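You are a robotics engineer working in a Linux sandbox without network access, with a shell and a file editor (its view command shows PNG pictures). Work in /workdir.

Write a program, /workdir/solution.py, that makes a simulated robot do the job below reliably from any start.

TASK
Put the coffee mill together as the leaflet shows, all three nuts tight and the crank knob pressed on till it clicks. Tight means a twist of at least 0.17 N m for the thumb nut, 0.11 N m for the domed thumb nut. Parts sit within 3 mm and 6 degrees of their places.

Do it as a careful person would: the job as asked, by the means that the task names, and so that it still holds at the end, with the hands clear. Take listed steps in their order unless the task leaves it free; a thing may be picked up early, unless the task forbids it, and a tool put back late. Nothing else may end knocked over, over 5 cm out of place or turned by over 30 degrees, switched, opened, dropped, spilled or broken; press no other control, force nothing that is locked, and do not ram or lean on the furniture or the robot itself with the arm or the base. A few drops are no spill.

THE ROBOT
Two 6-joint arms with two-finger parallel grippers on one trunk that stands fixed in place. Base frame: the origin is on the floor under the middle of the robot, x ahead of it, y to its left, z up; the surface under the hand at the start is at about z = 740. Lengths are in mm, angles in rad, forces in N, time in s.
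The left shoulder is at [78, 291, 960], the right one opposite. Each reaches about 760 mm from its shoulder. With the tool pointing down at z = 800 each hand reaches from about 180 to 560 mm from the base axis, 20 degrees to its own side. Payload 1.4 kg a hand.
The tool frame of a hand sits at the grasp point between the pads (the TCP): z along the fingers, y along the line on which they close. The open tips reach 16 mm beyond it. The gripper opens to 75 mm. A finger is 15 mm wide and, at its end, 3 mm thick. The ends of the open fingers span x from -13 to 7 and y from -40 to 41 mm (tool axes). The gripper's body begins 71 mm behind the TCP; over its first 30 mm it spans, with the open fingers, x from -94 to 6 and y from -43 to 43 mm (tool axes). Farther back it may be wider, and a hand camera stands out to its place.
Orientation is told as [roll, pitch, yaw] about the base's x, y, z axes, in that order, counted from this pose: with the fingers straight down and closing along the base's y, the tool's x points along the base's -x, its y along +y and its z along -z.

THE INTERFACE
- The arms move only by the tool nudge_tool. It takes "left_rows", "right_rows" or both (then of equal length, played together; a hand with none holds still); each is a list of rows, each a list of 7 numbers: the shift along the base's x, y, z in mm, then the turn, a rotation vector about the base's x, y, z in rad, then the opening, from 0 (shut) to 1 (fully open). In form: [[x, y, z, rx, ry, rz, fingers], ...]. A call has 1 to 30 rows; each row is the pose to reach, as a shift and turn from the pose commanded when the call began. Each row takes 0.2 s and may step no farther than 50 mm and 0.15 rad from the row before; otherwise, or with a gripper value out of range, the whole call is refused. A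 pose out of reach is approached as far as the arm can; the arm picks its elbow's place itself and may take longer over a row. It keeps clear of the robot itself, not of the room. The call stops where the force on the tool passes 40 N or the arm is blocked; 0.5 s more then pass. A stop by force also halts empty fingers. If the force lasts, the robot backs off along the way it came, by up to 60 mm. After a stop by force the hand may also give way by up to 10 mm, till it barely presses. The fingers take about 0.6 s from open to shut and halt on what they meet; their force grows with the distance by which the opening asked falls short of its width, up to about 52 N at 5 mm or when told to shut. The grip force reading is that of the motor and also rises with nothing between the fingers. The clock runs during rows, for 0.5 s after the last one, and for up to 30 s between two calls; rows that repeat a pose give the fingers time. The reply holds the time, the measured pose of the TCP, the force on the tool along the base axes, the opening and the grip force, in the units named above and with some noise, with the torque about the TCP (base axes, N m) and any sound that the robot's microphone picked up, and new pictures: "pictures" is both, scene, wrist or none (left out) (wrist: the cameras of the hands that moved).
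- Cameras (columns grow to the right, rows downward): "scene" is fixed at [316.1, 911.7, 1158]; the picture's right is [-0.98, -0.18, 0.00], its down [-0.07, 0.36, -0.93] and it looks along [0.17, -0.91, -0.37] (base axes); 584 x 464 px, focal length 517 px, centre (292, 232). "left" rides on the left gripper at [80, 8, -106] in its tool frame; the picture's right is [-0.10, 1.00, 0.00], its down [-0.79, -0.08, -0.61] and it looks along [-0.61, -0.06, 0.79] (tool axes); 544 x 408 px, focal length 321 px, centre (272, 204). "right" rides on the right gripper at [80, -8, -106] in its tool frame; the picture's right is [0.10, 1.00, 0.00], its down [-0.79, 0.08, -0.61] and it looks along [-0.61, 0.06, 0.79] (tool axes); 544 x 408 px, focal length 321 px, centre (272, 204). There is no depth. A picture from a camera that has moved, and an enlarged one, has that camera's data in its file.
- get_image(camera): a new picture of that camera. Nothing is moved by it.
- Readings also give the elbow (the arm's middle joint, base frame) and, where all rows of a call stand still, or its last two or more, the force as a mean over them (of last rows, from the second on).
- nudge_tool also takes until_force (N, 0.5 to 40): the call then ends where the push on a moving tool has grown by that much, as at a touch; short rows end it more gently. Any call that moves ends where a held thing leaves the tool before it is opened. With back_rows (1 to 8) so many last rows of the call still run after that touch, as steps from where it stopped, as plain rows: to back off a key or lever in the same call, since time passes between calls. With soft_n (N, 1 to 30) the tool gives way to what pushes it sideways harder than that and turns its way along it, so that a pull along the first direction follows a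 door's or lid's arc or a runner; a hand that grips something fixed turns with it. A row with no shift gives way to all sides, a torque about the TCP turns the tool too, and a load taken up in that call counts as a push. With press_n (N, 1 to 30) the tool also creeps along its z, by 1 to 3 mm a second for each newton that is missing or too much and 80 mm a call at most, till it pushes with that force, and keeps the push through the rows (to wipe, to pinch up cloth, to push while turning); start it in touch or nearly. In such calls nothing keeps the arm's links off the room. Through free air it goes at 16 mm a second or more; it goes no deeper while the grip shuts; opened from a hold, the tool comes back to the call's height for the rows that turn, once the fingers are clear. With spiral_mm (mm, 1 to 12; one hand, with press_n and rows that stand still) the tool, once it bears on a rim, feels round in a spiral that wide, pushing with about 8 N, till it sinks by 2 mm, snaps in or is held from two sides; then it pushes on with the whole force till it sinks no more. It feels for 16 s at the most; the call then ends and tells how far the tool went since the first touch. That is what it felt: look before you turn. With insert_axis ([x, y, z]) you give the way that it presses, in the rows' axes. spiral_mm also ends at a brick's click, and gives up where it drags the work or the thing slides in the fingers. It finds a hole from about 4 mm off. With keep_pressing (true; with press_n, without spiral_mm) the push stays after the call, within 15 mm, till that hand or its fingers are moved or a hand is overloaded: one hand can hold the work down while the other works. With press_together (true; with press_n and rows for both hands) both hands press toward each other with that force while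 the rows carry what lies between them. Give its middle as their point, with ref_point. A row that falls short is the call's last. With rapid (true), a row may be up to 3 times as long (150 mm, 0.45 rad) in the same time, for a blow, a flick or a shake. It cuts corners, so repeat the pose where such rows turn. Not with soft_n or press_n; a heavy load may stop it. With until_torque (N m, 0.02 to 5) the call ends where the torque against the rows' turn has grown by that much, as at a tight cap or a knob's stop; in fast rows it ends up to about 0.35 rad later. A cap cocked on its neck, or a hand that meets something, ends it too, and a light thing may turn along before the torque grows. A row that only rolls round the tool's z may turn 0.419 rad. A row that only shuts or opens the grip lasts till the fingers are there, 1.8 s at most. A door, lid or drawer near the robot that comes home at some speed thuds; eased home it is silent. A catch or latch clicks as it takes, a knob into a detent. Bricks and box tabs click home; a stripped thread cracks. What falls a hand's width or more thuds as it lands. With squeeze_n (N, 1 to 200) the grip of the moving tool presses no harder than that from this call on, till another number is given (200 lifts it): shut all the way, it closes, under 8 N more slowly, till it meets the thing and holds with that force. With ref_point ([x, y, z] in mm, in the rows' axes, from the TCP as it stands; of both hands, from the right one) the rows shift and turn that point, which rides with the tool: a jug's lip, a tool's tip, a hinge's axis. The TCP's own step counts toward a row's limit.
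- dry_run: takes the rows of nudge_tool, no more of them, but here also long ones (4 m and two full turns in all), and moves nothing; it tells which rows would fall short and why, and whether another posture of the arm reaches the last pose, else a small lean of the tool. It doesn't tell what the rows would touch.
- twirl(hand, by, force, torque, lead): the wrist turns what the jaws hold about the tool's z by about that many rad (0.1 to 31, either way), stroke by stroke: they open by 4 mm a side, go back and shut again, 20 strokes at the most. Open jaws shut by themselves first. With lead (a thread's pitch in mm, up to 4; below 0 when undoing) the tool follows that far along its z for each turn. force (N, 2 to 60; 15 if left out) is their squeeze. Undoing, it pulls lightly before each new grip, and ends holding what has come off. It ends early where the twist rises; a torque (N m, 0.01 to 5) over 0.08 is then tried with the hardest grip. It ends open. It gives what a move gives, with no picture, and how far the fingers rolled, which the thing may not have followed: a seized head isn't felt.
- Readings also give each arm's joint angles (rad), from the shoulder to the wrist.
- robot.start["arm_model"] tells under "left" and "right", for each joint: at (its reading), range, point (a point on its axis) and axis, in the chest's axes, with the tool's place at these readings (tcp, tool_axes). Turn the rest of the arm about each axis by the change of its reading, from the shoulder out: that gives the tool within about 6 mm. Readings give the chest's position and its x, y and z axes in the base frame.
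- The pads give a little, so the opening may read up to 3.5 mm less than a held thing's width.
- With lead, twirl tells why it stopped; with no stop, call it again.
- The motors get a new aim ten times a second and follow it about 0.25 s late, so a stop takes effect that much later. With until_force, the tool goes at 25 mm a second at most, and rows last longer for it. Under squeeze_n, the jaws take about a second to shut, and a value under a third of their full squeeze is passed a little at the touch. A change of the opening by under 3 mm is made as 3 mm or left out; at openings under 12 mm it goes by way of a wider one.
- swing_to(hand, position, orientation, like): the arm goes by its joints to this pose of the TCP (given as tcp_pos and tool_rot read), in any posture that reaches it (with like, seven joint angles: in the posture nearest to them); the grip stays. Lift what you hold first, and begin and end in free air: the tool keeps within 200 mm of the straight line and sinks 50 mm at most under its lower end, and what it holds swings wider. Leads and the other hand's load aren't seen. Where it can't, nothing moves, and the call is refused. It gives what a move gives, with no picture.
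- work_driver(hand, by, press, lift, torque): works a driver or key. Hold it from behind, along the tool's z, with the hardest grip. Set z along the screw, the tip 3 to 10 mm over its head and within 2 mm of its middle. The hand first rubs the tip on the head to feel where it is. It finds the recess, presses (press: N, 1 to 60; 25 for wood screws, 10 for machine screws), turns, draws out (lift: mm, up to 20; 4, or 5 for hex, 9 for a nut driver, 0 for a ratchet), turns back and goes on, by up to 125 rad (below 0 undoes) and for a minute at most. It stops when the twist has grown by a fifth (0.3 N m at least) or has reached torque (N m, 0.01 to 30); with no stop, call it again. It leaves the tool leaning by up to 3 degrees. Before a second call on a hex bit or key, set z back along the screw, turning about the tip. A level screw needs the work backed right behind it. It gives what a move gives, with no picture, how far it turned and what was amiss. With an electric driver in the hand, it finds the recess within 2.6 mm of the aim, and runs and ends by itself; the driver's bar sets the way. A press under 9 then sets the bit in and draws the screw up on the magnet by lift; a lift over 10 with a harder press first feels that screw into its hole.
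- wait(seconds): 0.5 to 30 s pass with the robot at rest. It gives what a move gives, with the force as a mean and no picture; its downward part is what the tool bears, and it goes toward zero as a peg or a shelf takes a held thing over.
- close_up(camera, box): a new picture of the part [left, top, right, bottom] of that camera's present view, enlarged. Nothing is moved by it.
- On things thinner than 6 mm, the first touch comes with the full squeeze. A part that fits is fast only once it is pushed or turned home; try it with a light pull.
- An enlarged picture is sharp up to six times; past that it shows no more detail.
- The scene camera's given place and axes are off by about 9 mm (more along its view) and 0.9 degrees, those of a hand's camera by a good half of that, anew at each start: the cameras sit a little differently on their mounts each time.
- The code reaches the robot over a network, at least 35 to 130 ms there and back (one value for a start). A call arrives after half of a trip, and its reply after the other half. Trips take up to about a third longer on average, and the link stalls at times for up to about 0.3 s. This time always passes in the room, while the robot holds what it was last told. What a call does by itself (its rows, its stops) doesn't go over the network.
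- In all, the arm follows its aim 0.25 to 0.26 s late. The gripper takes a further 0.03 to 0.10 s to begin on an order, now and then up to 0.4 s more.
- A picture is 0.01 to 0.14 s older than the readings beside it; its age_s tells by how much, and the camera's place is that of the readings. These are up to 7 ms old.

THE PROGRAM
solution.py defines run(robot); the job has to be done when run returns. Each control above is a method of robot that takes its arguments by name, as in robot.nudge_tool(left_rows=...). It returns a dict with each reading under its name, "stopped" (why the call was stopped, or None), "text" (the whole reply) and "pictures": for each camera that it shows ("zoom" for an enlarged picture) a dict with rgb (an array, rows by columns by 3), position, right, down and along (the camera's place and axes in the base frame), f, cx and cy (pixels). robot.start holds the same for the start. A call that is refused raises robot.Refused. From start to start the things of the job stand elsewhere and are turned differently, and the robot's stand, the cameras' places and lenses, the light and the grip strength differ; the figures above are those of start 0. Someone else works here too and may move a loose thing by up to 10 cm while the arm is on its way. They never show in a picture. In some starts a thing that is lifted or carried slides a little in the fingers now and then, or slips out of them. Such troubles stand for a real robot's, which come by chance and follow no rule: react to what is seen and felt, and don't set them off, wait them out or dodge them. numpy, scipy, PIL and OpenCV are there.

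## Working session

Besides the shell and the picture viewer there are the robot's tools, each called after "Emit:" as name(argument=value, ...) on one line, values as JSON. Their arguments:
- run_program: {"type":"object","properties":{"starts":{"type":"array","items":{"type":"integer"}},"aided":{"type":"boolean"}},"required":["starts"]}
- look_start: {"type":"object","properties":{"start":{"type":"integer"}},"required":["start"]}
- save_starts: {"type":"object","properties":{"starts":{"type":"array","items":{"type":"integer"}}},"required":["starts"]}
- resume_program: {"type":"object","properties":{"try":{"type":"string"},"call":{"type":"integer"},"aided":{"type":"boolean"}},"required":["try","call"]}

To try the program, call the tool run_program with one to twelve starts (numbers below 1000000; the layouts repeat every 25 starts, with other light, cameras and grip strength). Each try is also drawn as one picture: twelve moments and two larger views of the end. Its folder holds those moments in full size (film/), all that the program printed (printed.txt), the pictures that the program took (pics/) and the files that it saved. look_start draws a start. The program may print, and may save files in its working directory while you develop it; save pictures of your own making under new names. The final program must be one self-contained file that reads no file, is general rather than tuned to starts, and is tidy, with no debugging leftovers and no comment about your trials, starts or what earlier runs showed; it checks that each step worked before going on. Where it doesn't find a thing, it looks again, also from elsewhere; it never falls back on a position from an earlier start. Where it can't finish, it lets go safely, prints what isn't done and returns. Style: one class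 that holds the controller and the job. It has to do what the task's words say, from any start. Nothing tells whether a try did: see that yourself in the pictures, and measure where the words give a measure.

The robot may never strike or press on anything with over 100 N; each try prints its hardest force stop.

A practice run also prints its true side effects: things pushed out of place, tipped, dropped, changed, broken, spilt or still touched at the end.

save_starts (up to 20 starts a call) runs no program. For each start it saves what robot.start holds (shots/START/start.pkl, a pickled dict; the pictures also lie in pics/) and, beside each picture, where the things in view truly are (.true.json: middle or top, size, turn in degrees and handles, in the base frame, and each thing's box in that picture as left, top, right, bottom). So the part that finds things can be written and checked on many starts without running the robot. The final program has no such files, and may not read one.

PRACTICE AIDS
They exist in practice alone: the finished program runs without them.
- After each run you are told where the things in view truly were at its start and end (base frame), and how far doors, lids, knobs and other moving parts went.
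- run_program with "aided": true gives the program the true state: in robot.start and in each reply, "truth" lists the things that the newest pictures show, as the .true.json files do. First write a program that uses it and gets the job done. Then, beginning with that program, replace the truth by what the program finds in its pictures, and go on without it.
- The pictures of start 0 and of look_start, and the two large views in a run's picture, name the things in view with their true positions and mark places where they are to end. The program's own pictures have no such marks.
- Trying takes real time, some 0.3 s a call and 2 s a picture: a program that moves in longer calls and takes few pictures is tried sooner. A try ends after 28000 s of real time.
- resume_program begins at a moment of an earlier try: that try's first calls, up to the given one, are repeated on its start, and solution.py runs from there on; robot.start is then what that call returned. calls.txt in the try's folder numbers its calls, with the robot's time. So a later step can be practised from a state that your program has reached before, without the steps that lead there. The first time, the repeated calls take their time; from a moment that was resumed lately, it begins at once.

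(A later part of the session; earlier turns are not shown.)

```bash
cd /workdir && cat src/f_find.py
```

```text
    # ------------------------------------------------------------ looking

    def look(self, arm, picture=None):
        """A view from the hand's camera: of the given picture, or of a new one."""
        picture = picture or self.call('get_image', camera=arm.side)['pictures'][arm.side]
        arm.readings = joint_angles(arm.foot, camera_pose(picture) @ inverse(arm.mount))[0]
        view = make_view(picture, self.hand(arm) @ camera_mount(arm), self.hand(arm), arm.opening)
        view.arm, view.readings, view.push, view.slop = arm, arm.readings.copy(), arm.push.copy(), np.zeros(6)
        return view

    def showing(self, arm, thing, hand, opening):
        """The camera's view, and the edge points of a thing that it would show, with the hand at a pose."""
        lens = make_view(self.robot.start['pictures'][arm.side], hand @ camera_mount(arm), hand, opening)
        others = self.scenery(thing)
        return lens, outline(lens, self.body(thing), thing.pose, others, spacing=2)

    def look_at(self, arm, thing, margin):
        """A view enlarged to what should show of a thing, with a margin (mm); None if little should show."""
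        lens, edge = self.showing(arm, thing, self.hand(arm), arm.opening)
        if len(edge.pixels) < 10:
            return None
        low, high = edge.pixels.min(0) - margin * edge.scale, edge.pixels.max(0) + margin * edge.scale
        half = lens.size / 2 * np.clip(((high - low) / lens.size).max(), 0.2, 1)
        middle = np.clip((low + high) / 2, half, lens.size - half)
        window = [int(v) for v in (*(middle - half), *(middle + half))]
        return self.look(arm, self.call('close_up', camera=arm.side, box=window)['pictures']['zoom'])

    def match(self, view, thing, radius, spread, widths=(4, 3, 2, 0.8), starts=24):
        """Fit a thing with its riders to the view, within `radius` mm of where it is thought to be."""
        others, body = self.scenery(thing), self.body(thing)
        return refine(view, body, seek(view, body, thing.pose, radius, others), spread, others, widths, thing.pose, starts)

    def sight(self, arm, thing, radius=10, spread=None):
        """The pose at which a close look shows a thing, or None."""
        view = self.look_at(arm, thing, radius + 2)
        if view is None:
            return None
        if arm.held and arm.held.kind == 'hopper':
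            spread = HIDDEN_CASE
        fit = self.match(view, thing, radius, spread or DOUBTS.get(thing.kind, STANDING))
        return fit.pose if fit.support > 0.45 else None

    def sight_among(self, arm, thing, poses, spread):
        """The pose at which a look shows a part that can slide or swing through the given poses, or None."""
        view = self.look_at(arm, thing, max(length(carry(pose, thing.shape.middle) - carry(thing.pose, thing.shape.middle))
                                            for pose in poses) + 10)
        if view is None:
            return None
        others, body = self.scenery(thing), self.body(thing)
        fits = [refine(view, body, pose, spread, others, (3,)) for pose in poses]
        fits.sort(key=lambda fit: -(fit.support - 0.3) * math.sqrt(fit.count))
        fits = [refine(view, body, fit.pose, spread, others, (3, 2, 0.8), starts=24) for fit in fits[:3]]
        fit = max(fits, key=lambda fit: (fit.support - 0.3) * math.sqrt(fit.count))
        return fit.pose if fit.support > 0.5 else None

    def sight_stance(self, arm, thing, radius):
        """The pose at which a close look shows a round part, standing or fallen over, or None."""
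        view, body, others = self.look_at(arm, thing, radius + 10), self.body(thing), self.scenery(thing)
        if view is None:
            return None
        fit = self.match(view, thing, radius, LYING if fallen(thing.pose) else STANDING)
        if fit.support < 0.8:
            waist, tilts = STANCES[thing.kind]
            place = shift(*carry(thing.pose, (0, 0, waist)))
            poses = [tipped(thing.kind, place @ turn(2, heading * DEG), tilt)
                     for tilt in tilts for heading in range(0, 360, 15 if tilt % 180 else 360)]
            rough = [refine(view, body, seek(view, body, pose, radius + 8, others), LYING, others, (3,)) for pose in poses]
            fits = [refine(view, body, rival.pose, LYING, others, (3, 2, 0.8), starts=24)
                    for rival in sorted(rough, key=lambda rival: -rival.support)[:6]]
            best = max(fits, key=lambda rival: rival.support - 0.08 * fallen(rival.pose))
            if best.support > max(0.7, fit.support + 0.08):
                fit = best
        return fit.pose if fit.support > 0.5 else None

    def locate(self, arm, thing, radius=10):
        """Correct a thing's place by a close look; it is lost if it is not there."""
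        radius += min(8 * self.doubts(thing, thing.pose), 24)
        pose = (self.sight_stance if thing.kind in STANCES and not thing.host else self.sight)(arm, thing, radius)
        if pose is None:
            self.lose(thing)
            raise Setback(f'the {thing.name} is not where it was')
        thing.lost, before = False, thing.pose
        self.put(thing, pose, thing.host)
        if length((pose - before)[:3, 2]) > 0.4:
            raise Setback(f'the {thing.name} has tipped')

    def check_turn(self, arm, thing):
        """See that the hopper's holes, or the crank's ends, lie as they are thought to."""
        view, others = self.look_at(arm, thing, 5), self.scenery(thing)
        poses = look_alikes(thing.kind, thing.pose)[:2]
        marks = [holes_seen([view], pose, others) / 4 if thing.kind == 'hopper'
                 else refine(view, self.body(thing), pose, DOUBTS['crank'], others).support for pose in poses]
        if marks[1] > marks[0] + 0.05:
            self.put(thing, poses[1])
            raise Setback(f'the {thing.name} lies the other way round')

    def sight_held(self, arm):
        """See how the thing lies between the fingers, in which it may have slid or tipped."""
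        thing = arm.held
        body, others = self.body(thing), self.scenery(thing)
        tip = 0.015 if thing.kind == 'spindle' else 0.07
        spread = 4, 4, 2.5, tip, tip, 0.06 if thing.kind in ('case', 'drawer', 'spindle', 'hopper', 'crank') else 1e-3
        view = self.look_at(arm, thing, 9)
        fits = [(self.match(view, thing, 6, spread), 0.0)] if view else []
        if view and fits[0][0].support < 0.8:
            fits += [(refine(view, body, view.tool @ turn(axis, angle) @ arm.grasp, spread, others, (4, 2, 0.8),
                             thing.pose, 24), 0.015) for axis in (0, 1) for angle in (-tip, tip)]
        if all(fit.support < 0.55 for fit, _ in fits):
            view = self.look_at(arm, thing, 35)
            fits += [(refine(view, body, raised(view.tool @ turn(1, angle) @ arm.grasp, -drop), spread, others,
                             (4, 2, 0.8), starts=24), 0.1)
                     for drop in range(0, 37, 4) for angle in (-0.15, 0, 0.15) if view]
        fits = [(fit.support - handicap, fit.pose) for fit, handicap in fits if fit.support - handicap > 0.45]
        if not fits:
            raise Setback(f'the {thing.name} does not show in the hand as it should')
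        arm.grasp = inverse(self.hand(arm)) @ max(fits, key=lambda fit: fit[0])[1]

    def review(self, arm):
        """Check that the things in the hand camera's view are still where they were."""
        view = self.look(arm)
        for thing in self.loose():
            if not thing.lost and not self.doubts(thing, thing.pose):
                fit = self.match(view, thing, 6, (5, 5, 3, 0.02, 0.02, 0.05), (3, 2), 1)
                if fit.count >= 25 and fit.support < 0.35:
                    self.lose(thing)
        if self.disturbed:
            raise Setback('something has been moved')

    # ------------------------------------------------------------ taking stock

    def tour(self, arm, offset=0.0):
        """Views of the table from a round of places."""
        with contextlib.suppress(Setback):
            self.park(self.other(arm))
        views = []
        for bearing, radius, yaw, pitch, opening in VIEWPOINTS[arm.side]:
            place = standing(*arm.foot[:2, 3], 990, (bearing + offset) * DEG) @ shift(radius)
            try:
                self.travel(arm, place @ pointing(yaw * DEG, pitch * DEG), opening, rest=2)
            except Setback:
                continue
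            views.append(self.look(arm))
        return views

    def survey(self):
        """Calibrate the arms and find all things."""
        views = [self.look(arm, self.robot.start['pictures'][arm.side]) for arm in self.arms]
        for arm in self.arms:
            views += self.tour(arm)
        self.take_stock(views)
        self.widen_bench()
        self.disturbed = any(thing.lost for thing in self.loose())

    def widen_bench(self):
        """Note the stretch of table that things have been found on, and how far back it goes."""
        self.seen += [carry(thing.pose, thing.shape.outline)[:, :2] for thing in self.loose() if not thing.lost]
        hull = ConvexHull(np.concatenate(self.seen))
        self.bench, self.back = hull.equations, hull.max_bound[0] + 10

    def search(self):
        """Look over the table, from other places each time, for the lost things; else they may be on their block."""
        views, offset = [], self.dice.uniform(-15, 15)
        lost = [thing for thing in self.loose() if thing.lost and thing.kind in LOOKS]
        for arm in sorted(self.arms, key=lambda arm: -arm.sign * sum(thing.pose[1, 3] for thing in lost)):
            if any(thing.lost for thing in lost):
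                views += self.tour(arm, offset)
                for thing in lost:
                    if thing.lost:
                        self.find(thing, views)
        for name, seat in ON_THE_BLOCK.items():
            if self.things[name].lost:
                self.put(self.things[name], self.things['block'].pose @ seat, self.things['block'])
        self.widen_bench()
        self.disturbed = False

    def take_stock(self, views):
        for arm in self.arms:
            arm.fingers = fit_mount([view for view in views if view.arm is arm and view.opening > 15], arm.mount)
            arm.calibration[11:] = arm.fingers.twist
        self.calibrate(views, [])
        self.calibrate(views, [sighting for kind in ('lid', 'hopper', 'ring', 'wheel', 'drawer')
                               for sighting in self.landmark(kind, views)])
        self.enlist(views, ('lid', 'hopper', 'case', 'drawer', 'ring', 'wheel'), 15)
        self.enlist(views, ('rack', 'block', 'knob', 'first nut', 'second nut', 'bush', 'crank', 'dome'), 5)
        self.enlist(views, [thing.name for thing in self.loose() if thing.lost or LOOKS[thing.kind][1]], 5)

    def enlist(self, views, names, radius):
        """Find the named things afresh, and calibrate by all that shows within `radius` mm of its place."""
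        for name in names:
            thing = self.add(name, shift(z=-1e3))
            if name == 'block':
                for rider, seat in ON_THE_BLOCK.items():
                    self.put(self.add(rider, thing.pose), thing.pose @ seat, thing)
            self.find(thing, views)
        fits = [(view, thing, self.match(view, thing, radius, (8, 8, 4, 0.02, 0.02, 0.05), (4, 2.5, 1.5), 1))
                for view in views for thing in self.loose() if not thing.lost and thing.kind != 'rack']
        self.calibrate(views, [found for found in fits if found[2].support > 0.7 and found[2].count > 20])
        for thing in self.loose():
            self.put(thing, thing.pose)

    def landmark(self, kind, views):
        """Sightings of one thing in single views, which need no calibration."""
        fits = []
        for view in views:
            score, pose = vote([view], kind, count=1)[0]
            fit = refine(view, alone(SHAPES[kind]), pose, (15, 15, 15, 0.05, 0.05, 0.08), widths=(5, 3, 2))
            if score > 0.45 and fit.support > 0.72:
                fits.append((view, fit))
        groups = [[(view, fit) for view, fit in fits if length((fit.pose - centre.pose)[:2, 3]) < 75]
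                  for _, centre in fits]
        group = max(groups, key=lambda group: sum(fit.support for _, fit in group), default=[])
        mark = Record(kind='lid' if kind == 'hopper' else kind)
        for _, fit in group:
            mark.pose = standing(*fit.pose[:2, 3], TABLE, yaw_of(fit.pose))
        return [(view, mark, fit) for view, fit in group]

    def stray(self, thing, pose):
        """By how much a place lies too far from the other parts to be likely for this one."""
        if self.seen:
            return -self.on_bench(pose[:3, 3]) - 60
        company = [length((pose - other.pose)[:2, 3]) for other in self.loose()
                   if other is not thing and other.kind in GRIPS and not other.lost]
        return min(company) - 140 if len(company) > 4 else 0

    def find(self, thing, views):
        """Put a thing where the views show it best; it counts as lost while that is in doubt."""
        others = self.scenery(thing, *[other for other in self.things.values() if other.lost])
        body, hopper = self.body(thing), self.things.get('hopper')
        top = hopper if hopper and hopper.host is thing else thing
        height = (top.pose - thing.pose)[2, 3]
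        places = [(score - 0.1 * self.doubts(thing, pose) - np.clip(self.stray(thing, pose), 0, 150) / 500,
                   raised(pose, -height)) for score, pose in vote(views, top.kind, others, z=TABLE + height)]
        rated = []
        for score, pose in places:
            for option in look_alikes(thing.kind, pose) if score > max(rival for rival, _ in places) - 0.15 else ():
                fits = [refine(view, body, option, (3, 3, 1.5, 0.01, 0.01, 0.04), others, (4,)) for view in views]
                support = sum(fit.support * fit.count for fit in fits) / (10 + sum(fit.count for fit in fits))
                if thing.kind == 'case':
                    support += 0.6 * opening_seen(views, option, others) if len(body) == 1 else 0
                    support += 0.15 * math.cos(yaw_of(option) - yaw_of(thing.pose)) if self.seen else 0
                if thing.kind == 'hopper':
                    support += 0.1 * holes_seen(views, option, others)
                rated.append((score + support, option))
        score, pose = max(rated, key=lambda option: option[0])
        rivals = [rival for rival, option in rated if thing.kind == 'case' and option is not pose
                  or length(carry(option, thing.shape.middle) - carry(pose, thing.shape.middle)) > 30]
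        self.put(thing, pose)
        thing.lost = score < LOOKS[thing.kind][2] or thing.kind in GRIPS and thing.kind != 'nut' and max(
            rivals, default=0) > score - 0.08
        return rated

    def calibrate(self, views, sightings):
        """Adjust the arms' calibrations and the things' places until the (view, thing, fit) sightings agree."""
        things = list(dict.fromkeys(thing for _, thing, _ in sightings))
        columns, size = {}, 0
        for group, count in ((self.arms, 17), (things, 3), (views, 6)):
            for item in group:
                columns[item], size = np.arange(size, size + count), size + count
        measured = []
        for view, thing, fit in sightings:
            axes = both_axes(view.camera[:3, :3])
            measured.append((view, thing, inverse(view.camera) @ fit.pose,
                             loosened(axes.T @ fit.information @ axes, (0.25, 0.25, 0.8, 0.003, 0.003, 0.002))))

        def frames_of(view):
            return joint_frames(true_foot(view.arm), link_angles(view.arm, view.readings, view.push) + view.slop)

        def hold(index, stiffness, miss):
            normal[np.ix_(index, index)] += stiffness
            pull[index] -= stiffness @ miss

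        for tolerance in (1e5, 3000, 300, 30, 12, 12):
            normal, pull = np.eye(size) * 1e-6, np.zeros(size)
            for arm in self.arms:
                hold(columns[arm], np.diag(CALIBRATION_SPREAD ** -2), arm.calibration - CALIBRATION_MEAN)
                hold(columns[arm][11:], arm.fingers.information, arm.calibration[11:] - arm.fingers.twist)
            for view in views:
                hold(columns[view], np.eye(6) / 0.0017 ** 2, view.slop)
            for view, thing, relative, information in measured:
                frames = frames_of(view)
                camera = frames[-1] @ camera_mount(view.arm)
                seen, axes = camera @ relative, both_axes(camera[:3, :3])
                is_round = not LOOKS[thing.kind][1]
                miss = twist_between(standing(*thing.pose[:3, 3], yaw_of(seen)) if is_round else thing.pose, seen)
                joints = joint_effects(frames, seen[:3, 3])
                effects = np.c_[rigid_effects(frames[0][:3, 3], np.eye(3), seen[:3, 3])[:, :5], joints,
                                rigid_effects(camera[:3, 3], frames[-1][:3, :3], seen[:3, 3]),
                                -np.eye(6)[:, [0, 1, 5]] * (1, 1, not is_round), joints]
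                weight = axes @ information @ axes.T
                weight /= 1 + miss @ weight @ miss / tolerance
                index = np.r_[columns[view.arm], columns[thing], columns[view]]
                normal[np.ix_(index, index)] += effects.T @ weight @ effects
                pull[index] -= effects.T @ weight @ miss
            step = np.linalg.solve(normal, pull)
            for arm in self.arms:
                arm.calibration = arm.calibration + step[columns[arm]]
            for view in views:
                view.slop = view.slop + step[columns[view]]
            for thing in things:
                x, y, yaw = step[columns[thing]]
                thing.pose = displaced(thing.pose, np.array([x, y, 0, 0, 0, yaw]))
        for view in views:
            view.tool = frames_of(view)[-1]
            view.camera = view.tool @ camera_mount(view.arm)
```

```bash
cd /workdir && cat src/g_carry.py
```

```text
    # ------------------------------------------------------------ choosing grasps and places

    def ease(self, arm, pose, opening, cloud):
        """How well a pose of the hand suits the arm, keeps off the cloud and sees the table; -inf if it will not do."""
        angles, room = self.solve(arm, pose)
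        low, spot, eye = pose[2, 3] < 850, np.r_[pose[:2, 3], TABLE + 5], carry(pose, arm.mount[:3, 3])
        blind = low and behind_platform(spot, eye)
        if room < 0.03 + 0.04 * self.caution or blind and self.caution > 0.3:
            return -math.inf
        gap = self.clearance(arm, pose, opening, cloud)
        if gap < 1 + 3 * self.caution:
            return -math.inf
        return min(gap, 12) + 20 * min(room, 0.3) - abs(angles[5]) - 6 * (blind or low and crosses(spot, eye, cloud))

    def judge(self, thing, cloud, grasps=None):
        """A function that rates each arm with each grasp for a list of the thing's poses, on top of earlier ratings."""
        grasps, known = grasps or GRIPS[thing.kind].grasps, {}

        def worst(arm, grasp, poses):
            least = math.inf
            for pose in poses:
                hand = pose @ grasp.pose
                key = arm.side, (hand.round(2) + 0.0).tobytes()
                if key not in known:
                    known[key] = self.ease(arm, hand, grasp.opening, cloud)
                least = min(least, known[key])
                if least == -math.inf:
                    break
            return least - grasp.handicap / 2

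        def rate(poses, earlier=0.0):
            ratings = np.zeros((2, len(grasps))) + earlier
            for side, index in zip(*np.nonzero(ratings > -math.inf)):
                ratings[side, index] += worst(self.arms[side], grasps[index], poses)
            return ratings

        return rate

    def choose(self, scores):
        """The index of the best score, or None; after setbacks, good scores take turns."""
        scores = np.asarray(scores)
        scores = scores + self.dice.normal(size=scores.shape) * (min(self.setbacks, 2) + 5 * (1 - self.caution))
        return np.unravel_index(scores.argmax(), scores.shape) if scores.max() > -math.inf else None

    def foreseen(self, name, site):
        """Points on all that will be about when a part is due, if the case stands at the site by then."""
        earlier = [self.things[other] for other in list(FITTINGS)[:list(FITTINGS).index(name)]]
        return np.concatenate([self.cloud(self.things[name], *earlier)]
                              + [carry(site @ FITTINGS[other.name].seat, other.shape.skin) for other in earlier])

    def prospects(self, thing, site):
        """The ratings for taking a part when it is due, and those for then fitting it in each of its turns."""
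        judge = self.judge(thing, self.foreseen(thing.name, site))
        taking = judge(lift_from(upright(thing.pose)))
        return taking, np.array([judge(way, taking) for way in ways_in(thing.name, site)])

    def giving(self, thing, site, cloud):
        """The ratings for fitting a part, by one of its good grasps, to a case at the site."""
        judge, good = self.judge(thing, cloud), np.where(GRIPS[thing.kind].good, 0, -math.inf)
        return np.max([judge(way, good) for way in ways_in(thing.name, site)], 0)

    def site_for(self, thing):
        """Where the case will stand when the part is due."""
        return self.sites.get('dock' if thing.name == 'drawer' else 'site', upright(self.things['case'].pose))

    def free_places(self, thing):
        """For each of the free spots out of the case's way, the handiest first, a thing's poses there."""
        shape, tree = thing.shape, cKDTree(self.cloud(thing)[:, :2])
        turns = np.array([turn(2, yaw) @ shift(*-shape.middle[:2]) for yaw in FITTINGS['case'].turns])
        spots = level_grid(WHOLE_TABLE, TABLE, 12).reshape(-1, 3)
        inner = min((shape.high - shape.low)[:2]) / 2
        spots = spots[(self.on_bench(spots) > 0) & (tree.query(spots[:, :2])[0] > inner + 12)]
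        rims = spots[:, None, None] + [carry(pose, shape.outline) for pose in turns]
        gaps = np.where((self.on_bench(rims) > -25) & (rims[..., 0] > 182) & (rims[..., 0] < self.back - 10),
                        tree.query(rims[..., :2])[0], 0)
        for name, zone in (('dock', DOCK_ZONE[:1] if thing.name == 'drawer' else DOCK_ZONE), ('site', SITE_ZONE)):
            if name in self.sites and not (name == 'site' and thing.name == 'drawer'):
                gaps[in_zone(zone, self.sites[name], rims, 4)] = 0
        gaps = gaps.min(2)
        reach = np.linalg.norm((spots - self.arms[0].foot[:3, 3])[:, :2], axis=1)
        costs = (np.maximum(reach - 400, 0) + 0.3 * np.linalg.norm(spots - thing.pose[:3, 3], axis=1)
                 - 4 * np.minimum(gaps.max(1), 45))
        kept, roomy = [], gaps > 7 + 7 * self.caution
        for index in np.argsort(costs):
            if roomy[index].any() and all(length(spots[index] - spot) > 30 for spot in kept):
                kept.append(spots[index])
                yield shift(*spots[index]) @ turns[roomy[index]]

    def on_bench(self, points):
        """How far inside the stretch of table that the parts were found on the points lie."""
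        return -(points[..., :2] @ self.bench[:, :2].T + self.bench[:, 2]).max(-1)

    def easiest(self, arm, ways, opening, cloud):
        """The index of the best of several ways, each a list of hand poses; early ones are preferred."""
        index = self.choose([min(self.ease(arm, pose, opening, cloud) for pose in way) - 0.25 * rank
                             for rank, way in enumerate(ways)])
        return index and index[0]

    # ------------------------------------------------------------ carrying

    def holding(self, arm, pose):
        """The hand's pose that puts the held thing at this one."""
        return pose @ inverse(arm.grasp)

    def withdraw(self, arm):
        """Leave a tight place by the way that was noted on going in, leaning the hand if its wrist needs that."""
        if arm.retreat is not None:
            retreat, arm.retreat = arm.retreat, None
            across = np.cross((retreat - arm.foot)[:3, 3], (0, 0, 1))
            goals = [displaced(retreat, np.r_[0, 0, 0, lean * across / length(across)])
                     for lean in (0, 0.05, -0.05, 0.1, -0.1, 0.2, 0.3)]
            self.go(arm, next((goal for goal in goals if self.line(arm, self.hand(arm), goal, 8)), retreat), 8)

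    def grips(self, arm, width):
        return max(1.5, width - 6) < arm.opening < width + 4

    def vantage(self, arm, thing, hover, opening):
        """The hand's pose over a thing, turned about it as far as is needed for the camera to see it."""
        middle, cloud = standing(*thing.pose[:3, 3]), self.cloud()
        for angle, height in itertools.product((0, 30, -30, 60, -60, 90, -90, 135, -135, 180), (0, 50)):
            pose = raised(middle @ turn(2, angle * DEG) @ inverse(middle) @ hover, height)
            if ((angle == height == 0 or self.ease(arm, pose, opening, cloud) > -math.inf)
                    and len(self.showing(arm, thing, pose, opening)[1].pixels) > 35):
                return pose
        return hover

    def pick(self, arm, thing, grasp):
        hover = raised(resting(thing.pose) @ grasp.pose, 45)
        vantage = self.vantage(arm, thing, hover, grasp.opening)
        self.park(self.other(arm))
        self.travel(arm, vantage, grasp.opening)
        self.review(arm)
        self.locate(arm, thing)
        if thing.kind in ('hopper', 'crank') and thing.host is None:
            self.check_turn(arm, thing)
        pose = resting(thing.pose)
        goal = raised(pose @ grasp.pose, 0 if thing.host else max(0.0, 0.5 - GRIPS[thing.kind].tip))
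        if not np.allclose(vantage, hover):
            self.travel(arm, raised(goal, 45))
        arm.retreat = raised(goal, 45)
        self.go(arm, raised(goal, 20), 8)
        self.arrive(arm, goal)
        self.grip(arm, 0, squeeze_n=8)
        self.grip(arm, 0, squeeze_n=200)
        if not self.grips(arm, grasp.width):
            self.grip(arm, grasp.opening)
            raise Setback(f'the fingers missed the {thing.name}')
        arm.held, arm.grip, arm.origin = thing, grasp, (pose, thing.host)
        arm.grasp = inverse(self.hand(arm)) @ pose
        arm.retreat = shift(max(0.0, 180 - carry(pose, thing.shape.outline)[:, 0].min())) @ arm.retreat
        self.bear(arm, sum(WEIGHTS.get(member.kind, 0.1) for member in self.family(thing)))
        self.withdraw(arm)
        self.sight_held(arm)

    def let_go(self, arm, pose, host=None, lift=45):
        """Open the fingers on a thing that now stands at this pose, and lift the hand off it."""
        self.bear(arm, 0.0)
        thing, arm.held, arm.retreat = arm.held, None, raised(self.hand(arm), lift)
        self.put(thing, pose, host)
        self.grip(arm, arm.grip.opening)
        self.withdraw(arm)

    def set_down(self, arm, pose, host=None):
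        thing = arm.held
        self.travel(arm, self.holding(arm, raised(pose, 40)))
        with contextlib.suppress(Setback):
            self.sight_held(arm)
        arm.retreat = self.hand(arm)
        if thing.kind != 'spindle':
            self.go(arm, self.holding(arm, raised(pose, 8)), 8)
            self.go(arm, self.holding(arm, raised(pose, -4 if thing.kind == 'case' else -2)), 3, touching=True)
        elif not self.lower(arm, pose, 0.0):
            raise Setback('the spindle does not go back into its block')
        self.let_go(arm, pose, host)
        if len(self.showing(arm, thing, self.hand(arm), arm.opening)[1].pixels) > 35:
            self.locate(arm, thing)

    def put_back(self, arm):
        """Set the held thing down where it was taken or, if the hand cannot do that any more, on a free spot."""
        (origin, host), cloud = arm.origin, self.cloud(arm.held)
        spots = () if host or fallen(origin) else itertools.islice(self.free_places(arm.held), 12)
        for poses in itertools.chain([[origin]], spots):
            index = self.easiest(arm, [[self.holding(arm, place) for place in lift_from(pose)] for pose in poses],
                                 arm.grip.opening, cloud)
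            if index is not None:
                return self.set_down(arm, poses[index], host)
        self.set_down(arm, origin, host)

    def plan_relay(self, thing):
        """The arm, the grasp and a free spot from which a part can then be fitted with a steep hand; or None."""
        rule, site = GRIPS[thing.kind], self.site_for(thing)
        cloud = self.foreseen(thing.name, site)
        now, later = self.judge(thing, self.cloud(thing)), self.judge(thing, cloud)
        taking, onward = now(lift_from(upright(thing.pose))), self.giving(thing, site, cloud)
        options = []
        for tried, poses in enumerate(self.free_places(thing)):
            if len(options) == 4 or options and tried > 10:
                break
            if any(scores.max() > -math.inf and length((poses[0] - arm.foot)[:2, 3]) < 620
                   for arm, scores in zip(self.arms, taking)):
                seconds = [later(lift_from(pose), onward).max() for pose in poses]
                scores = np.array([now(lift_from(pose), taking + second) for pose, second in zip(poses, seconds)])
                index = self.choose(scores)
                if index:
                    options.append((scores[index] - 1.5 * len(options), poses[index[0]], *index[1:]))
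        if options:
            _, pose, side, grasp = max(options, key=lambda option: option[0])
            return self.arms[side], rule.grasps[grasp], pose

    def relay(self, thing):
        plan = self.plan_relay(thing)
        if plan is None:
            raise DeadEnd(f'neither hand can take the {thing.name} to a free spot')
        arm, grasp, pose = plan
        self.pick(arm, thing, grasp)
        self.set_down(arm, pose)

    def turn_up(self, thing):
        """Set a fallen part down on a free spot, as near to upright as a hand can turn it in one go."""
        grasps, lean = waist_grasps(thing.kind), lean_of(thing.pose) / DEG
        judge = self.judge(thing, self.cloud(thing), grasps)
        taking, spots = judge(lift_from(resting(thing.pose))), list(itertools.islice(self.free_places(thing), 6))
        for tilt, places in itertools.product((0, 10, *STANCES[thing.kind][1][1:]), spots):
            goals = [tipped(thing.kind, place, tilt) for place in places]
            index = tilt < lean + 10 and self.choose([judge(lift_from(goal), taking) for goal in goals])
            if index:
                self.pick(self.arms[index[1]], thing, grasps[index[2]])
                return self.set_down(self.arms[index[1]], goals[index[0]])
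        raise DeadEnd(f'neither hand can stand the {thing.name} up')

    def stand_up(self, thing):
        for _ in range(4):
            self.turn_up(thing)
            if not fallen(thing.pose):
                return
        raise Setback(f'the {thing.name} does not stay upright')

    def fetch(self, thing):
        """Pick a part up so that it can be fitted; returns the arm and the part's turn on its seat."""
        rule = GRIPS[thing.kind]
        for relayed in (False, True):
            scores = self.prospects(thing, upright(self.things['case'].pose))[1] - awkwardness(thing.name)
            if relayed or thing.host or self.setbacks % 2 or scores[..., rule.good].max() > -math.inf:
                index = self.choose(scores)
                if index:
                    self.pick(self.arms[index[1]], thing, rule.grasps[index[2]])
                    return self.arms[index[1]], FITTINGS[thing.name].turns[index[0]]
            if relayed or thing.host:
                raise DeadEnd(f'neither hand can take the {thing.name} to its seat')
            self.relay(thing)

    # ------------------------------------------------------------ standing the case where both hands can work

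    def in_the_way(self, pose, zone):
        return [thing for thing in self.loose() if thing.name != 'case'
                and in_zone(zone, pose, carry(thing.pose, thing.shape.outline)).any()]

    def movable(self):
        """The names of the loose parts that a hand can take as things are."""
        return {thing.name for thing in self.loose() if thing.kind in GRIPS
                and self.judge(thing, self.cloud(thing))(lift_from(upright(thing.pose))).max() > -math.inf}

    def rank_places(self, places, zone, movable, cleared=()):
        """Of the (cost, pose) places, those that the case could get, by their cost with the clearing added."""
        ranked = []
        for cost, pose in places:
            if pose is self.things['case'].pose or (self.on_bench(pose[:3, 3]) > 25
                                                    and carry(pose, SHAPES['case'].outline)[:, 0].max() < self.back):
                things = self.in_the_way(pose, zone)
                if zone is DOCK_ZONE:
                    things = [thing for thing in things
                              if thing.name != 'drawer' or thing in self.in_the_way(pose, zone[:1])]
                if all(thing.name in movable for thing in things):
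                    cost += sum(0.7 + (thing.shape.reach / 45) ** 2 for thing in things if thing.name not in cleared)
                    ranked.append((cost + 0.3 * self.setbacks * self.dice.random(), pose))
        return [upright(pose) for _, pose in sorted(ranked, key=lambda place: place[0])]

    def case_move(self, start, goal, zone):
        """The ratings for carrying the case between two poses, once the zone at the goal is cleared."""
        case = self.things['case']
        if self.same_place(start, goal):
            return np.zeros(1)
        judge = self.judge(case, self.cloud(case, *self.in_the_way(goal, zone)))
        return judge([raised(start, 60), raised(start, 5), raised(goal, 60), raised(goal, 5)])

    def same_place(self, a, b):
        return length((a - b)[:2, 3]) < 6 and abs(wrapped(yaw_of(a) - yaw_of(b))) < 3 * DEG

    def site_flaws(self, site, movable, enough):
        """How many steps could not be done with the case at the site; the count stops once it is enough."""
        case, seat = self.things['case'], FITTINGS['drawer'].seat
        cloud = np.r_[self.cloud(*self.parts()), carry(site, case.shape.skin)]
        end = crank_end(site @ FITTINGS['crank'].seat @ turn(1, 6 * DEG))
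        flaws = 2 * sum(self.easiest(self.arms[1], [[end @ pose, end @ pose @ shift(z=-50)] for pose in poses],
                                     opening, cloud) is None for poses, opening in ((CRANK_CAGES, 50), (KNOB_PINCHES, 70)))
        flaws += (0.5 if self.drawer_gap() < DRAWER_SHUT else 9) * (self.push_for(site @ seat, np.eye(4), cloud) is None)
        flaws += self.giving(self.things['crank'], site, cloud).max() == -math.inf
        if flaws < enough and self.things['drawer'].host:
            flaws += 9 * (self.case_move(upright(case.pose), site, SITE_ZONE).max() == -math.inf)
        for thing in self.parts():
            if flaws < enough and thing.name not in movable | {'case', 'drawer'} and not thing.lost:
                taking, giving = self.prospects(thing, site)
                flaws += (giving if thing.host else taking).max() == -math.inf
        return flaws

    def choose_site(self, movable):
        """A pose for the case at which the left hand reaches the spindle's top and the right hand the crank."""
        case = self.things['case']

        def strain(pose):
            left, right = (length((pose - arm.foot)[:2, 3]) for arm in self.arms)
            return max((left - 335) / 42, (right - 520) / 60, abs(wrapped(yaw_of(pose) + 110 * DEG)) / 0.55, 0)

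        poses = [standing(x, y, TABLE, yaw * DEG) for x in range(320, 441, 12) for y in range(50, 221, 12)
                 for yaw in range(-134, -85, 8)]
        places = [(strain(pose) ** 2 + (pose is not case.pose), pose) for pose in poses + [case.pose]
                  if strain(pose) < 1]
        tried, best, least = [], None, 9
        for site in self.rank_places(places, SITE_ZONE, movable):
            if least and len(tried) < 25 and all(
                    length(twist_between(site, other) * (1, 1, 1, 0, 0, 120)) > 25 for other in tried):
                tried.append(site)
                flaws = self.site_flaws(site, movable, least)
                if flaws < least:
                    best, least = site, flaws
        if best is None:
            raise DeadEnd('there is no place for the case that both hands reach')
        return best

    def choose_dock(self, site, movable):
        """A pose for the case, on its way to the site, at which the drawer can be put in."""
        case, drawer = self.things['case'], self.things['drawer']
        places = [(0, case.pose), (0.2, site)] + [
            (1.2 + length((x, y)) / 200, standing(*near[:2, 3] + (x, y), TABLE, yaw * DEG))
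            for near in (case.pose, site) for x in range(-60, 61, 20) for y in range(-60, 61, 20)
            for yaw in range(0, 360, 15)]
        cleared = {thing.name for thing in self.in_the_way(site, SITE_ZONE)} - {'drawer'}
        for dock in self.rank_places(places, DOCK_ZONE, movable, cleared):
            cloud = np.r_[self.cloud(case, drawer, *self.in_the_way(dock, DOCK_ZONE)), carry(dock, case.shape.skin)]
            if (self.giving(drawer, dock, cloud).max() > -math.inf
                    and self.push_for(dock @ FITTINGS['drawer'].seat, DRAWER_END, cloud)
                    and self.case_move(upright(case.pose), dock, DOCK_ZONE).max() > -math.inf
                    and self.case_move(dock, site, SITE_ZONE).max() > -math.inf and self.drawer_reaches(dock, site)):
                return dock
        raise DeadEnd('there is no place for the case with room for the drawer')

    def drawer_reaches(self, dock, site):
        """Whether the drawer can be brought to a case at the dock, if need be by way of a free spot."""
        case, drawer = self.things['case'], self.things['drawer']
        self.sites = {'site': site, 'dock': dock}
        if drawer in self.in_the_way(dock, DOCK_ZONE[:1]):
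            return self.plan_relay(drawer) is not None
        now, case.pose = case.pose, dock
        reaches = (self.prospects(drawer, dock)[1][..., GRIPS['drawer'].good].max() > -math.inf
                   or self.plan_relay(drawer) is not None)
        case.pose = now
        return reaches

    def stand_case(self, goal, zone, things):
        """Put the given things out of the way, and the case at the goal."""
        case = self.things['case']
        for thing in things:
            self.relay(thing)
        if not self.same_place(case.pose, goal):
            index = self.choose(self.case_move(upright(case.pose), goal, zone))
            if index is None:
                raise DeadEnd('neither hand can carry the case')
            self.pick(self.arms[index[0]], case, GRIPS['case'].grasps[index[1]])
            self.set_down(self.arms[index[0]], goal)

    def dock_case(self):
        movable = self.movable()
        site = self.choose_site(movable)
        dock = self.choose_dock(site, movable)
        under = self.in_the_way(dock, DOCK_ZONE[:1])
        self.stand_case(dock, DOCK_ZONE, [thing for thing in self.in_the_way(dock, DOCK_ZONE)
                                          if thing.name != 'drawer' or thing in under])

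    def settle_case(self):
        """Stand the case at its site, having moved the parts that would be under it or hard to get at."""
        movable = self.movable()
        site = self.choose_site(movable)
        self.sites = {'site': site}
        near = self.in_the_way(site, SITE_ZONE)
        self.stand_case(site, SITE_ZONE, [
            thing for thing in self.loose() if thing in near or thing.name in movable - {'case'}
            and self.judge(thing, self.foreseen(thing.name, site))(lift_from(upright(thing.pose))).max() == -math.inf])
        self.sites = {}
```

```bash
cd /workdir && cat src/c_xgrip.py src/i_job.py
```

```text
# ---------------------------------------------------------------- holding and fitting

def pinch(offset, tip, yaw=0.0, pitch=0.0):
    """The hand's pose, in a thing's frame, with its fingertips on both sides of the point (0, offset, tip)."""
    back = np.interp(pitch / DEG, [-30, -20, 10, 30, 38, 53], [4, 7, 7, 2.5, 1, -2])
    rise = max(0.0, -12.5 * math.sin(pitch))
    return standing(0, offset, tip + rise, yaw) @ shift(-back) @ pointing(0, pitch) @ shift(-8, 0, -15.5)


PITCH_HANDICAPS = {-30: 12, -20: 9, 0: 1.5, 13: 0, 25: 3, 35: 7, 41: 9, 44: 10, 48: 11, 52: 13, 56: 14}


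def grip_rule(width, tip, offset=0.0, bearings=range(0, 180, 15), spares=(), slack=16, flips=(0, math.pi)):
    """How a thing is held: its width between the pads, the height of their tips, and the grasps that may be used.

    The spares are further places to take it by; only the steep grasps at the others are good for fitting it.
    """
    places = ([(width, tip, offset, bearing, flip, 0) for bearing in bearings for flip in flips]
              + [(*spare, flip, 6) for spare in spares for flip in (0, math.pi)])
    grasps = [Record(pose=turn(2, bearing * DEG) @ pinch(offset, tip, flip, pitch * DEG), width=width,
                     opening=width + slack, handicap=handicap + extra)
              for pitch, handicap in PITCH_HANDICAPS.items() for width, tip, offset, bearing, flip, extra in places]
    return Record(width=width, tip=tip, grasps=grasps, good=np.array([grasp.handicap < 5 for grasp in grasps]))


GRIPS = {'case': grip_rule(43, 81, 43.5, range(0, 360, 90)),
         'drawer': grip_rule(7, 33, -36.5, [0], [(4, 29, 27, 90), (4, 29, 27, -90), (4, 29, 60.2, 0)]),
         'ring': grip_rule(44, 14), 'spindle': grip_rule(10, 64), 'hopper': grip_rule(5, 31, 36.6, range(0, 360, 15), slack=9),
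         'nut': grip_rule(22, 13), 'lid': grip_rule(22, 11.5), 'bush': grip_rule(18, 2.5), 'wheel': grip_rule(36, 2),
         'crank': grip_rule(22, 2.5, 0, [0], [(22, 2.5, 0, 0), (8, 9, CRANK_ARM, -90)], flips=[0]),
         'washer': grip_rule(20, -4, 0, range(60, 121, 15)), 'dome': grip_rule(24, 3), 'knob': grip_rule(31, 14)}


# Round parts that can fall over: the height of their waist, and the tilts (degrees) at which they come to rest.
STANCES = {'knob': (20, (0, 75, 95, 126, 180)), 'nut': (18, (0, 90, 180)), 'dome': (7, (0, 90, 132)),
           'bush': (5, (0, 90)), 'ring': (12, (0, 90))}


def tipped(kind, place, tilt):
    """A round part's pose at a tilt (degrees), with its waist over the place and its lowest point on the table."""
    pose = turn(1, tilt * DEG) @ shift(z=-STANCES[kind][0])
    return standing(*place[:2, 3], TABLE + 0.3 - carry(pose, SHAPES[kind].skin)[:, 2].min(), yaw_of(place)) @ pose


def waist_grasps(kind):
    """Grasps across a round part's waist, from all round."""
    width = GRIPS[kind].width
    return [Record(pose=shift(z=STANCES[kind][0]) @ turn(1, angle * DEG) @ pointing(flip) @ shift(-2, 0, -10),
                   width=width, opening=width + 16, handicap=0) for angle in range(0, 360, 5) for flip in (0, math.pi)]


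def fitting(host, seat, mouth, turns=24, tilt=0, rest=None, over=None, torque=None):
    """Where a part belongs on the case, and the heights at which it meets its host, is let go and is carried in.

    It fits in so many turns about its axis; one with little play is set on at a tilt (degrees),
    with the leading edge up if it goes over a peg, and down if it goes into a hole.
    """
    return Record(host=host, seat=shift(*seat), mouth=mouth - seat[2], rest=(rest or seat[2]) - seat[2],
                  over=(over or mouth) - seat[2], turns=np.linspace(0, 2 * math.pi, turns, endpoint=False),
                  tilt=tilt * DEG, torque=torque)


# In the leaflet's order.  The torques are as the wrist reads them, its own friction included.
FITTINGS = {
    'case': fitting(None, (0, 0, 0), 0),
    'drawer': fitting('case', (0, -32, 9), 9, turns=1),
    'ring': fitting('case', (0, 0, 78), 90, tilt=-7),
    'spindle': fitting('case', (0, 0, 60), 102, turns=4, over=112),
    'hopper': fitting('case', (0, 0, 90), 108, turns=2, tilt=8, over=185),
    'first nut': fitting('case', (*STUDS[0], 94), 108, tilt=10, rest=100, torque=0.32),
    'second nut': fitting('case', (*STUDS[1], 94), 108, tilt=10, rest=100, torque=0.32),
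    'lid': fitting('spindle', (0, 0, 124), 190),
    'bush': fitting('spindle', (0, 0, 146), 190),
    'wheel': fitting('spindle', (0, 0, 156), 190),
    'crank': fitting('spindle', (0, 0, 164), 190, turns=1, tilt=10),
    'washer': fitting('spindle', (0, 0, 174), 190, tilt=10, rest=178.5),
    'dome': fitting('spindle', (0, 0, 177.5), 190, tilt=10, rest=184, torque=0.28),
    'knob': fitting('crank', (CRANK_ARM, 0, 170), 185, tilt=10, rest=171),
}
WEIGHTS = {'case': 7.0, 'drawer': 0.9, 'ring': 1.4, 'spindle': 1.1, 'hopper': 2.6, 'nut': 0.5, 'lid': 2.0,
           'crank': 0.8, 'dome': 0.6}
HOVER = 22
THREAD_TURNS = 6.2
# The drawer's way in: it starts this far out, and the fingers that hold it can follow it this far.
DRAWER_START, DRAWER_END = shift(y=-109), shift(y=-28)
# The widest gap at which it counts as shut.
DRAWER_SHUT = 2.5
# Poses of the shut fingers on the drawer's knob, leaning away from the case.
DRAWER_KNOB = 0, -64, 21
DRAWER_PUSHES = [turn(0, lean * DEG) @ pinch(0, 0, flip, pitch * DEG)
                 for lean in (20, 35) for pitch in (0, 15, 30) for flip in (0, math.pi)]
# Poses of a level hand at the crank's end: with a finger on each side, and with one above and one below.
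CRANK_CAGES = [standing(0, 0, 6, math.pi + side * DEG) @ pointing(0, pitch * DEG) @ shift(-1, 0, -3)
               for pitch in (84, 76, 68) for side in (0, -15, 15, -30, 30)]
KNOB_PINCHES = [standing(1, 0, 20, math.pi + side * DEG) @ pointing(0, 84 * DEG) @ turn(2, roll) @ shift(-1, 0, -12)
                for side in (0, -15, 15, -30, 30, -45, 45, -60, 60) for roll in (-math.pi / 2, math.pi / 2)]
# Poses, in their frames, from which a hand looks over the case, at a fitted part and along the crank.
PART_VIEWS = [standing(0, 0, height, yaw * DEG) @ shift(-25) @ pointing(0, 13 * DEG)
              for height in (85, 130, 170) for yaw in range(0, 360, 40)]
CASE_VIEWS = [standing(0, 0, 215, yaw * DEG) @ shift(-35) @ pointing() for yaw in (90, 110, 70)]
DRAWER_VIEWS = [standing(0, 0, height, yaw * DEG) @ shift(-85) @ pointing()
                for height in (140, 190) for yaw in (90, 60, 120, 30, 150)]
CRANK_VIEWS = [shift(25, 0, 85) @ pointing(yaw * DEG, pitch * DEG)
               for yaw in (0, 20, 40, 60, 80, 100) for pitch in (10, 25)]
# What has to be free round the case while the drawer goes in, and while the mill is built.
DOCK_ZONE = [box(-91, 91, -91, 91, -1e3, 1e3), box(-48, 48, -215, 0, -1e3, 1e3)]
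SITE_ZONE = [box(-103, 103, -103, 103, -1e3, 1e3), box(-40, 40, -130, 0, -1e3, 1e3)]


def in_zone(zone, pose, points, margin=0.0):
    local = carry(inverse(pose), points)
    return np.any([inside(solid, local, margin) for solid in zone], axis=0)


def drawer_at(depth, aside=0.0, yaw=0.0, height=0.0):
    """The drawer's pose, against its seat, on its way in; the yaw (degrees) is about its far end."""
    return DRAWER_START @ standing(aside, 62 + depth, height, yaw * DEG) @ shift(y=-62)


def drawn_out(gap):
    """The drawer's pose, against its seat, when it stands so far out; from half way on it droops over the sill."""
    droop = min(2.7 / max(95 - gap, 1), 0.12) * np.clip((gap - 35) / 10, 0, 1)
    return shift(y=-33) @ turn(0, droop) @ shift(y=33 - gap)


def lift_from(pose):
    """The poses that a thing passes when it is taken from here or set down here."""
    return [raised(pose, 50), raised(pose, 5)]


def ways_in(name, site):
    """For each turn in which a part fits, the poses that it passes on its way on to a case at the site."""
    rule = FITTINGS[name]
    passed = ([drawer_at(0, height=45), drawer_at(8, -3, 7), drawer_at(8, 3, -7), DRAWER_END] if name == 'drawer'
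              else [shift(z=rule.over + HOVER + 5), shift(z=rule.rest + 5)])
    return [[site @ rule.seat @ turn(2, spin) @ pose for pose in passed] for spin in rule.turns]


def awkwardness(name):
    """A handicap for each turn and grasp: the knob goes on best where the camera sees the crank from the side."""
    rule, grasps = FITTINGS[name], GRIPS[name.split()[-1]].grasps
    return 16 * (name == 'knob') * np.abs([[[(turn(2, spin) @ grasp.pose)[1, 1] for grasp in grasps]]
                                           for spin in rule.turns])


def crank_end(pose):
    return standing(*carry(pose, (CRANK_ARM, 0, 0)), yaw_of(pose))

    # ------------------------------------------------------------ the job

    def recover(self):
        """Get both hands empty and into free air."""
        for arm in self.arms:
            if arm.held:
                self.grip(arm, 0, squeeze_n=200)
                if not self.grips(arm, arm.grip.width):
                    self.lose(arm.held)
                    arm.held, arm.weight = None, 0.0
            elif arm.retreat is not None and arm.asked < arm.opening + 1:
                self.grip(arm, arm.opening + 14)
            self.withdraw(arm)
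            if arm.held:
                self.put_back(arm)

    def attempt(self, thing, step):
        """Do a step of the job; after a setback, tidy up, find what has got lost, and try again."""
        self.caution = 1.0
        for self.setbacks in range(14):
            self.shyness *= 0.6 if self.setbacks else 0
            try:
                self.recover()
                if self.disturbed or thing.lost:
                    self.search()
                for part in self.loose():
                    if fallen(part.pose):
                        self.stand_up(part)
                return step(thing)
            except (Setback, ValueError) as setback:
                print(f'{thing.name}: {setback}')
                self.caution *= 0.5 if isinstance(setback, DeadEnd) else 1
        raise Setback(f'the {thing.name} could not be dealt with')

    def finish_drawer(self, drawer):
        if drawer.host is None:
            self.put_drawer_in()
        self.shut_drawer()
        drawer.done = True

    def finish_case(self, case):
        before = case.pose
        self.settle_case()
        if self.setbacks or not self.same_place(before, case.pose):
            self.shut_drawer()
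        case.done = True

    def finish_part(self, thing):
        rule = FITTINGS[thing.name]
        if thing.fitted:
            self.look_down(thing, PART_VIEWS)
            self.confirm(self.arms[0], thing)
        else:
            self.fit(thing)
        if rule.torque:
            self.tighten(thing)
        elif thing.kind == 'knob':
            self.press_knob()
        thing.done = True

    def build(self):
        try:
            self.survey()
            self.attempt(self.things['drawer'], self.finish_drawer)
            self.attempt(self.things['case'], self.finish_case)
            for thing in self.parts()[2:]:
                self.attempt(thing, self.finish_part)
        except Exception as trouble:
            print(f'Giving up: {trouble}.')
        self.tidy_up()
        left = [name for name in FITTINGS if name not in self.things or not self.things[name].done]
        print('Not done: ' + ', '.join(left) + '.' if left else 'The coffee mill is put together.')

    def abandon(self, arm):
        """Lower what the hand holds straight down till it bears on something, and leave it there."""
        height = (self.hand(arm) @ arm.grasp)[2, 3] - TABLE
        with contextlib.suppress(Setback):
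            self.go(arm, raised(self.hand(arm), -height), 5, touching=True, until_force=18)
        self.let_go(arm, self.hand(arm) @ arm.grasp)

    def tidy_up(self):
        """Leave both hands empty and clear of the work."""
        for self.setbacks in range(4):
            self.shyness, self.caution = 0.0, 0.5 ** self.setbacks
            try:
                for arm in self.arms:
                    if arm.held and self.setbacks > 1:
                        self.abandon(arm)
                self.recover()
                for arm in self.arms:
                    self.park(arm)
                return
            except Setback as setback:
                print(f'tidying up: {setback}')


def run(robot):
    MillBuilder(robot).build()
```

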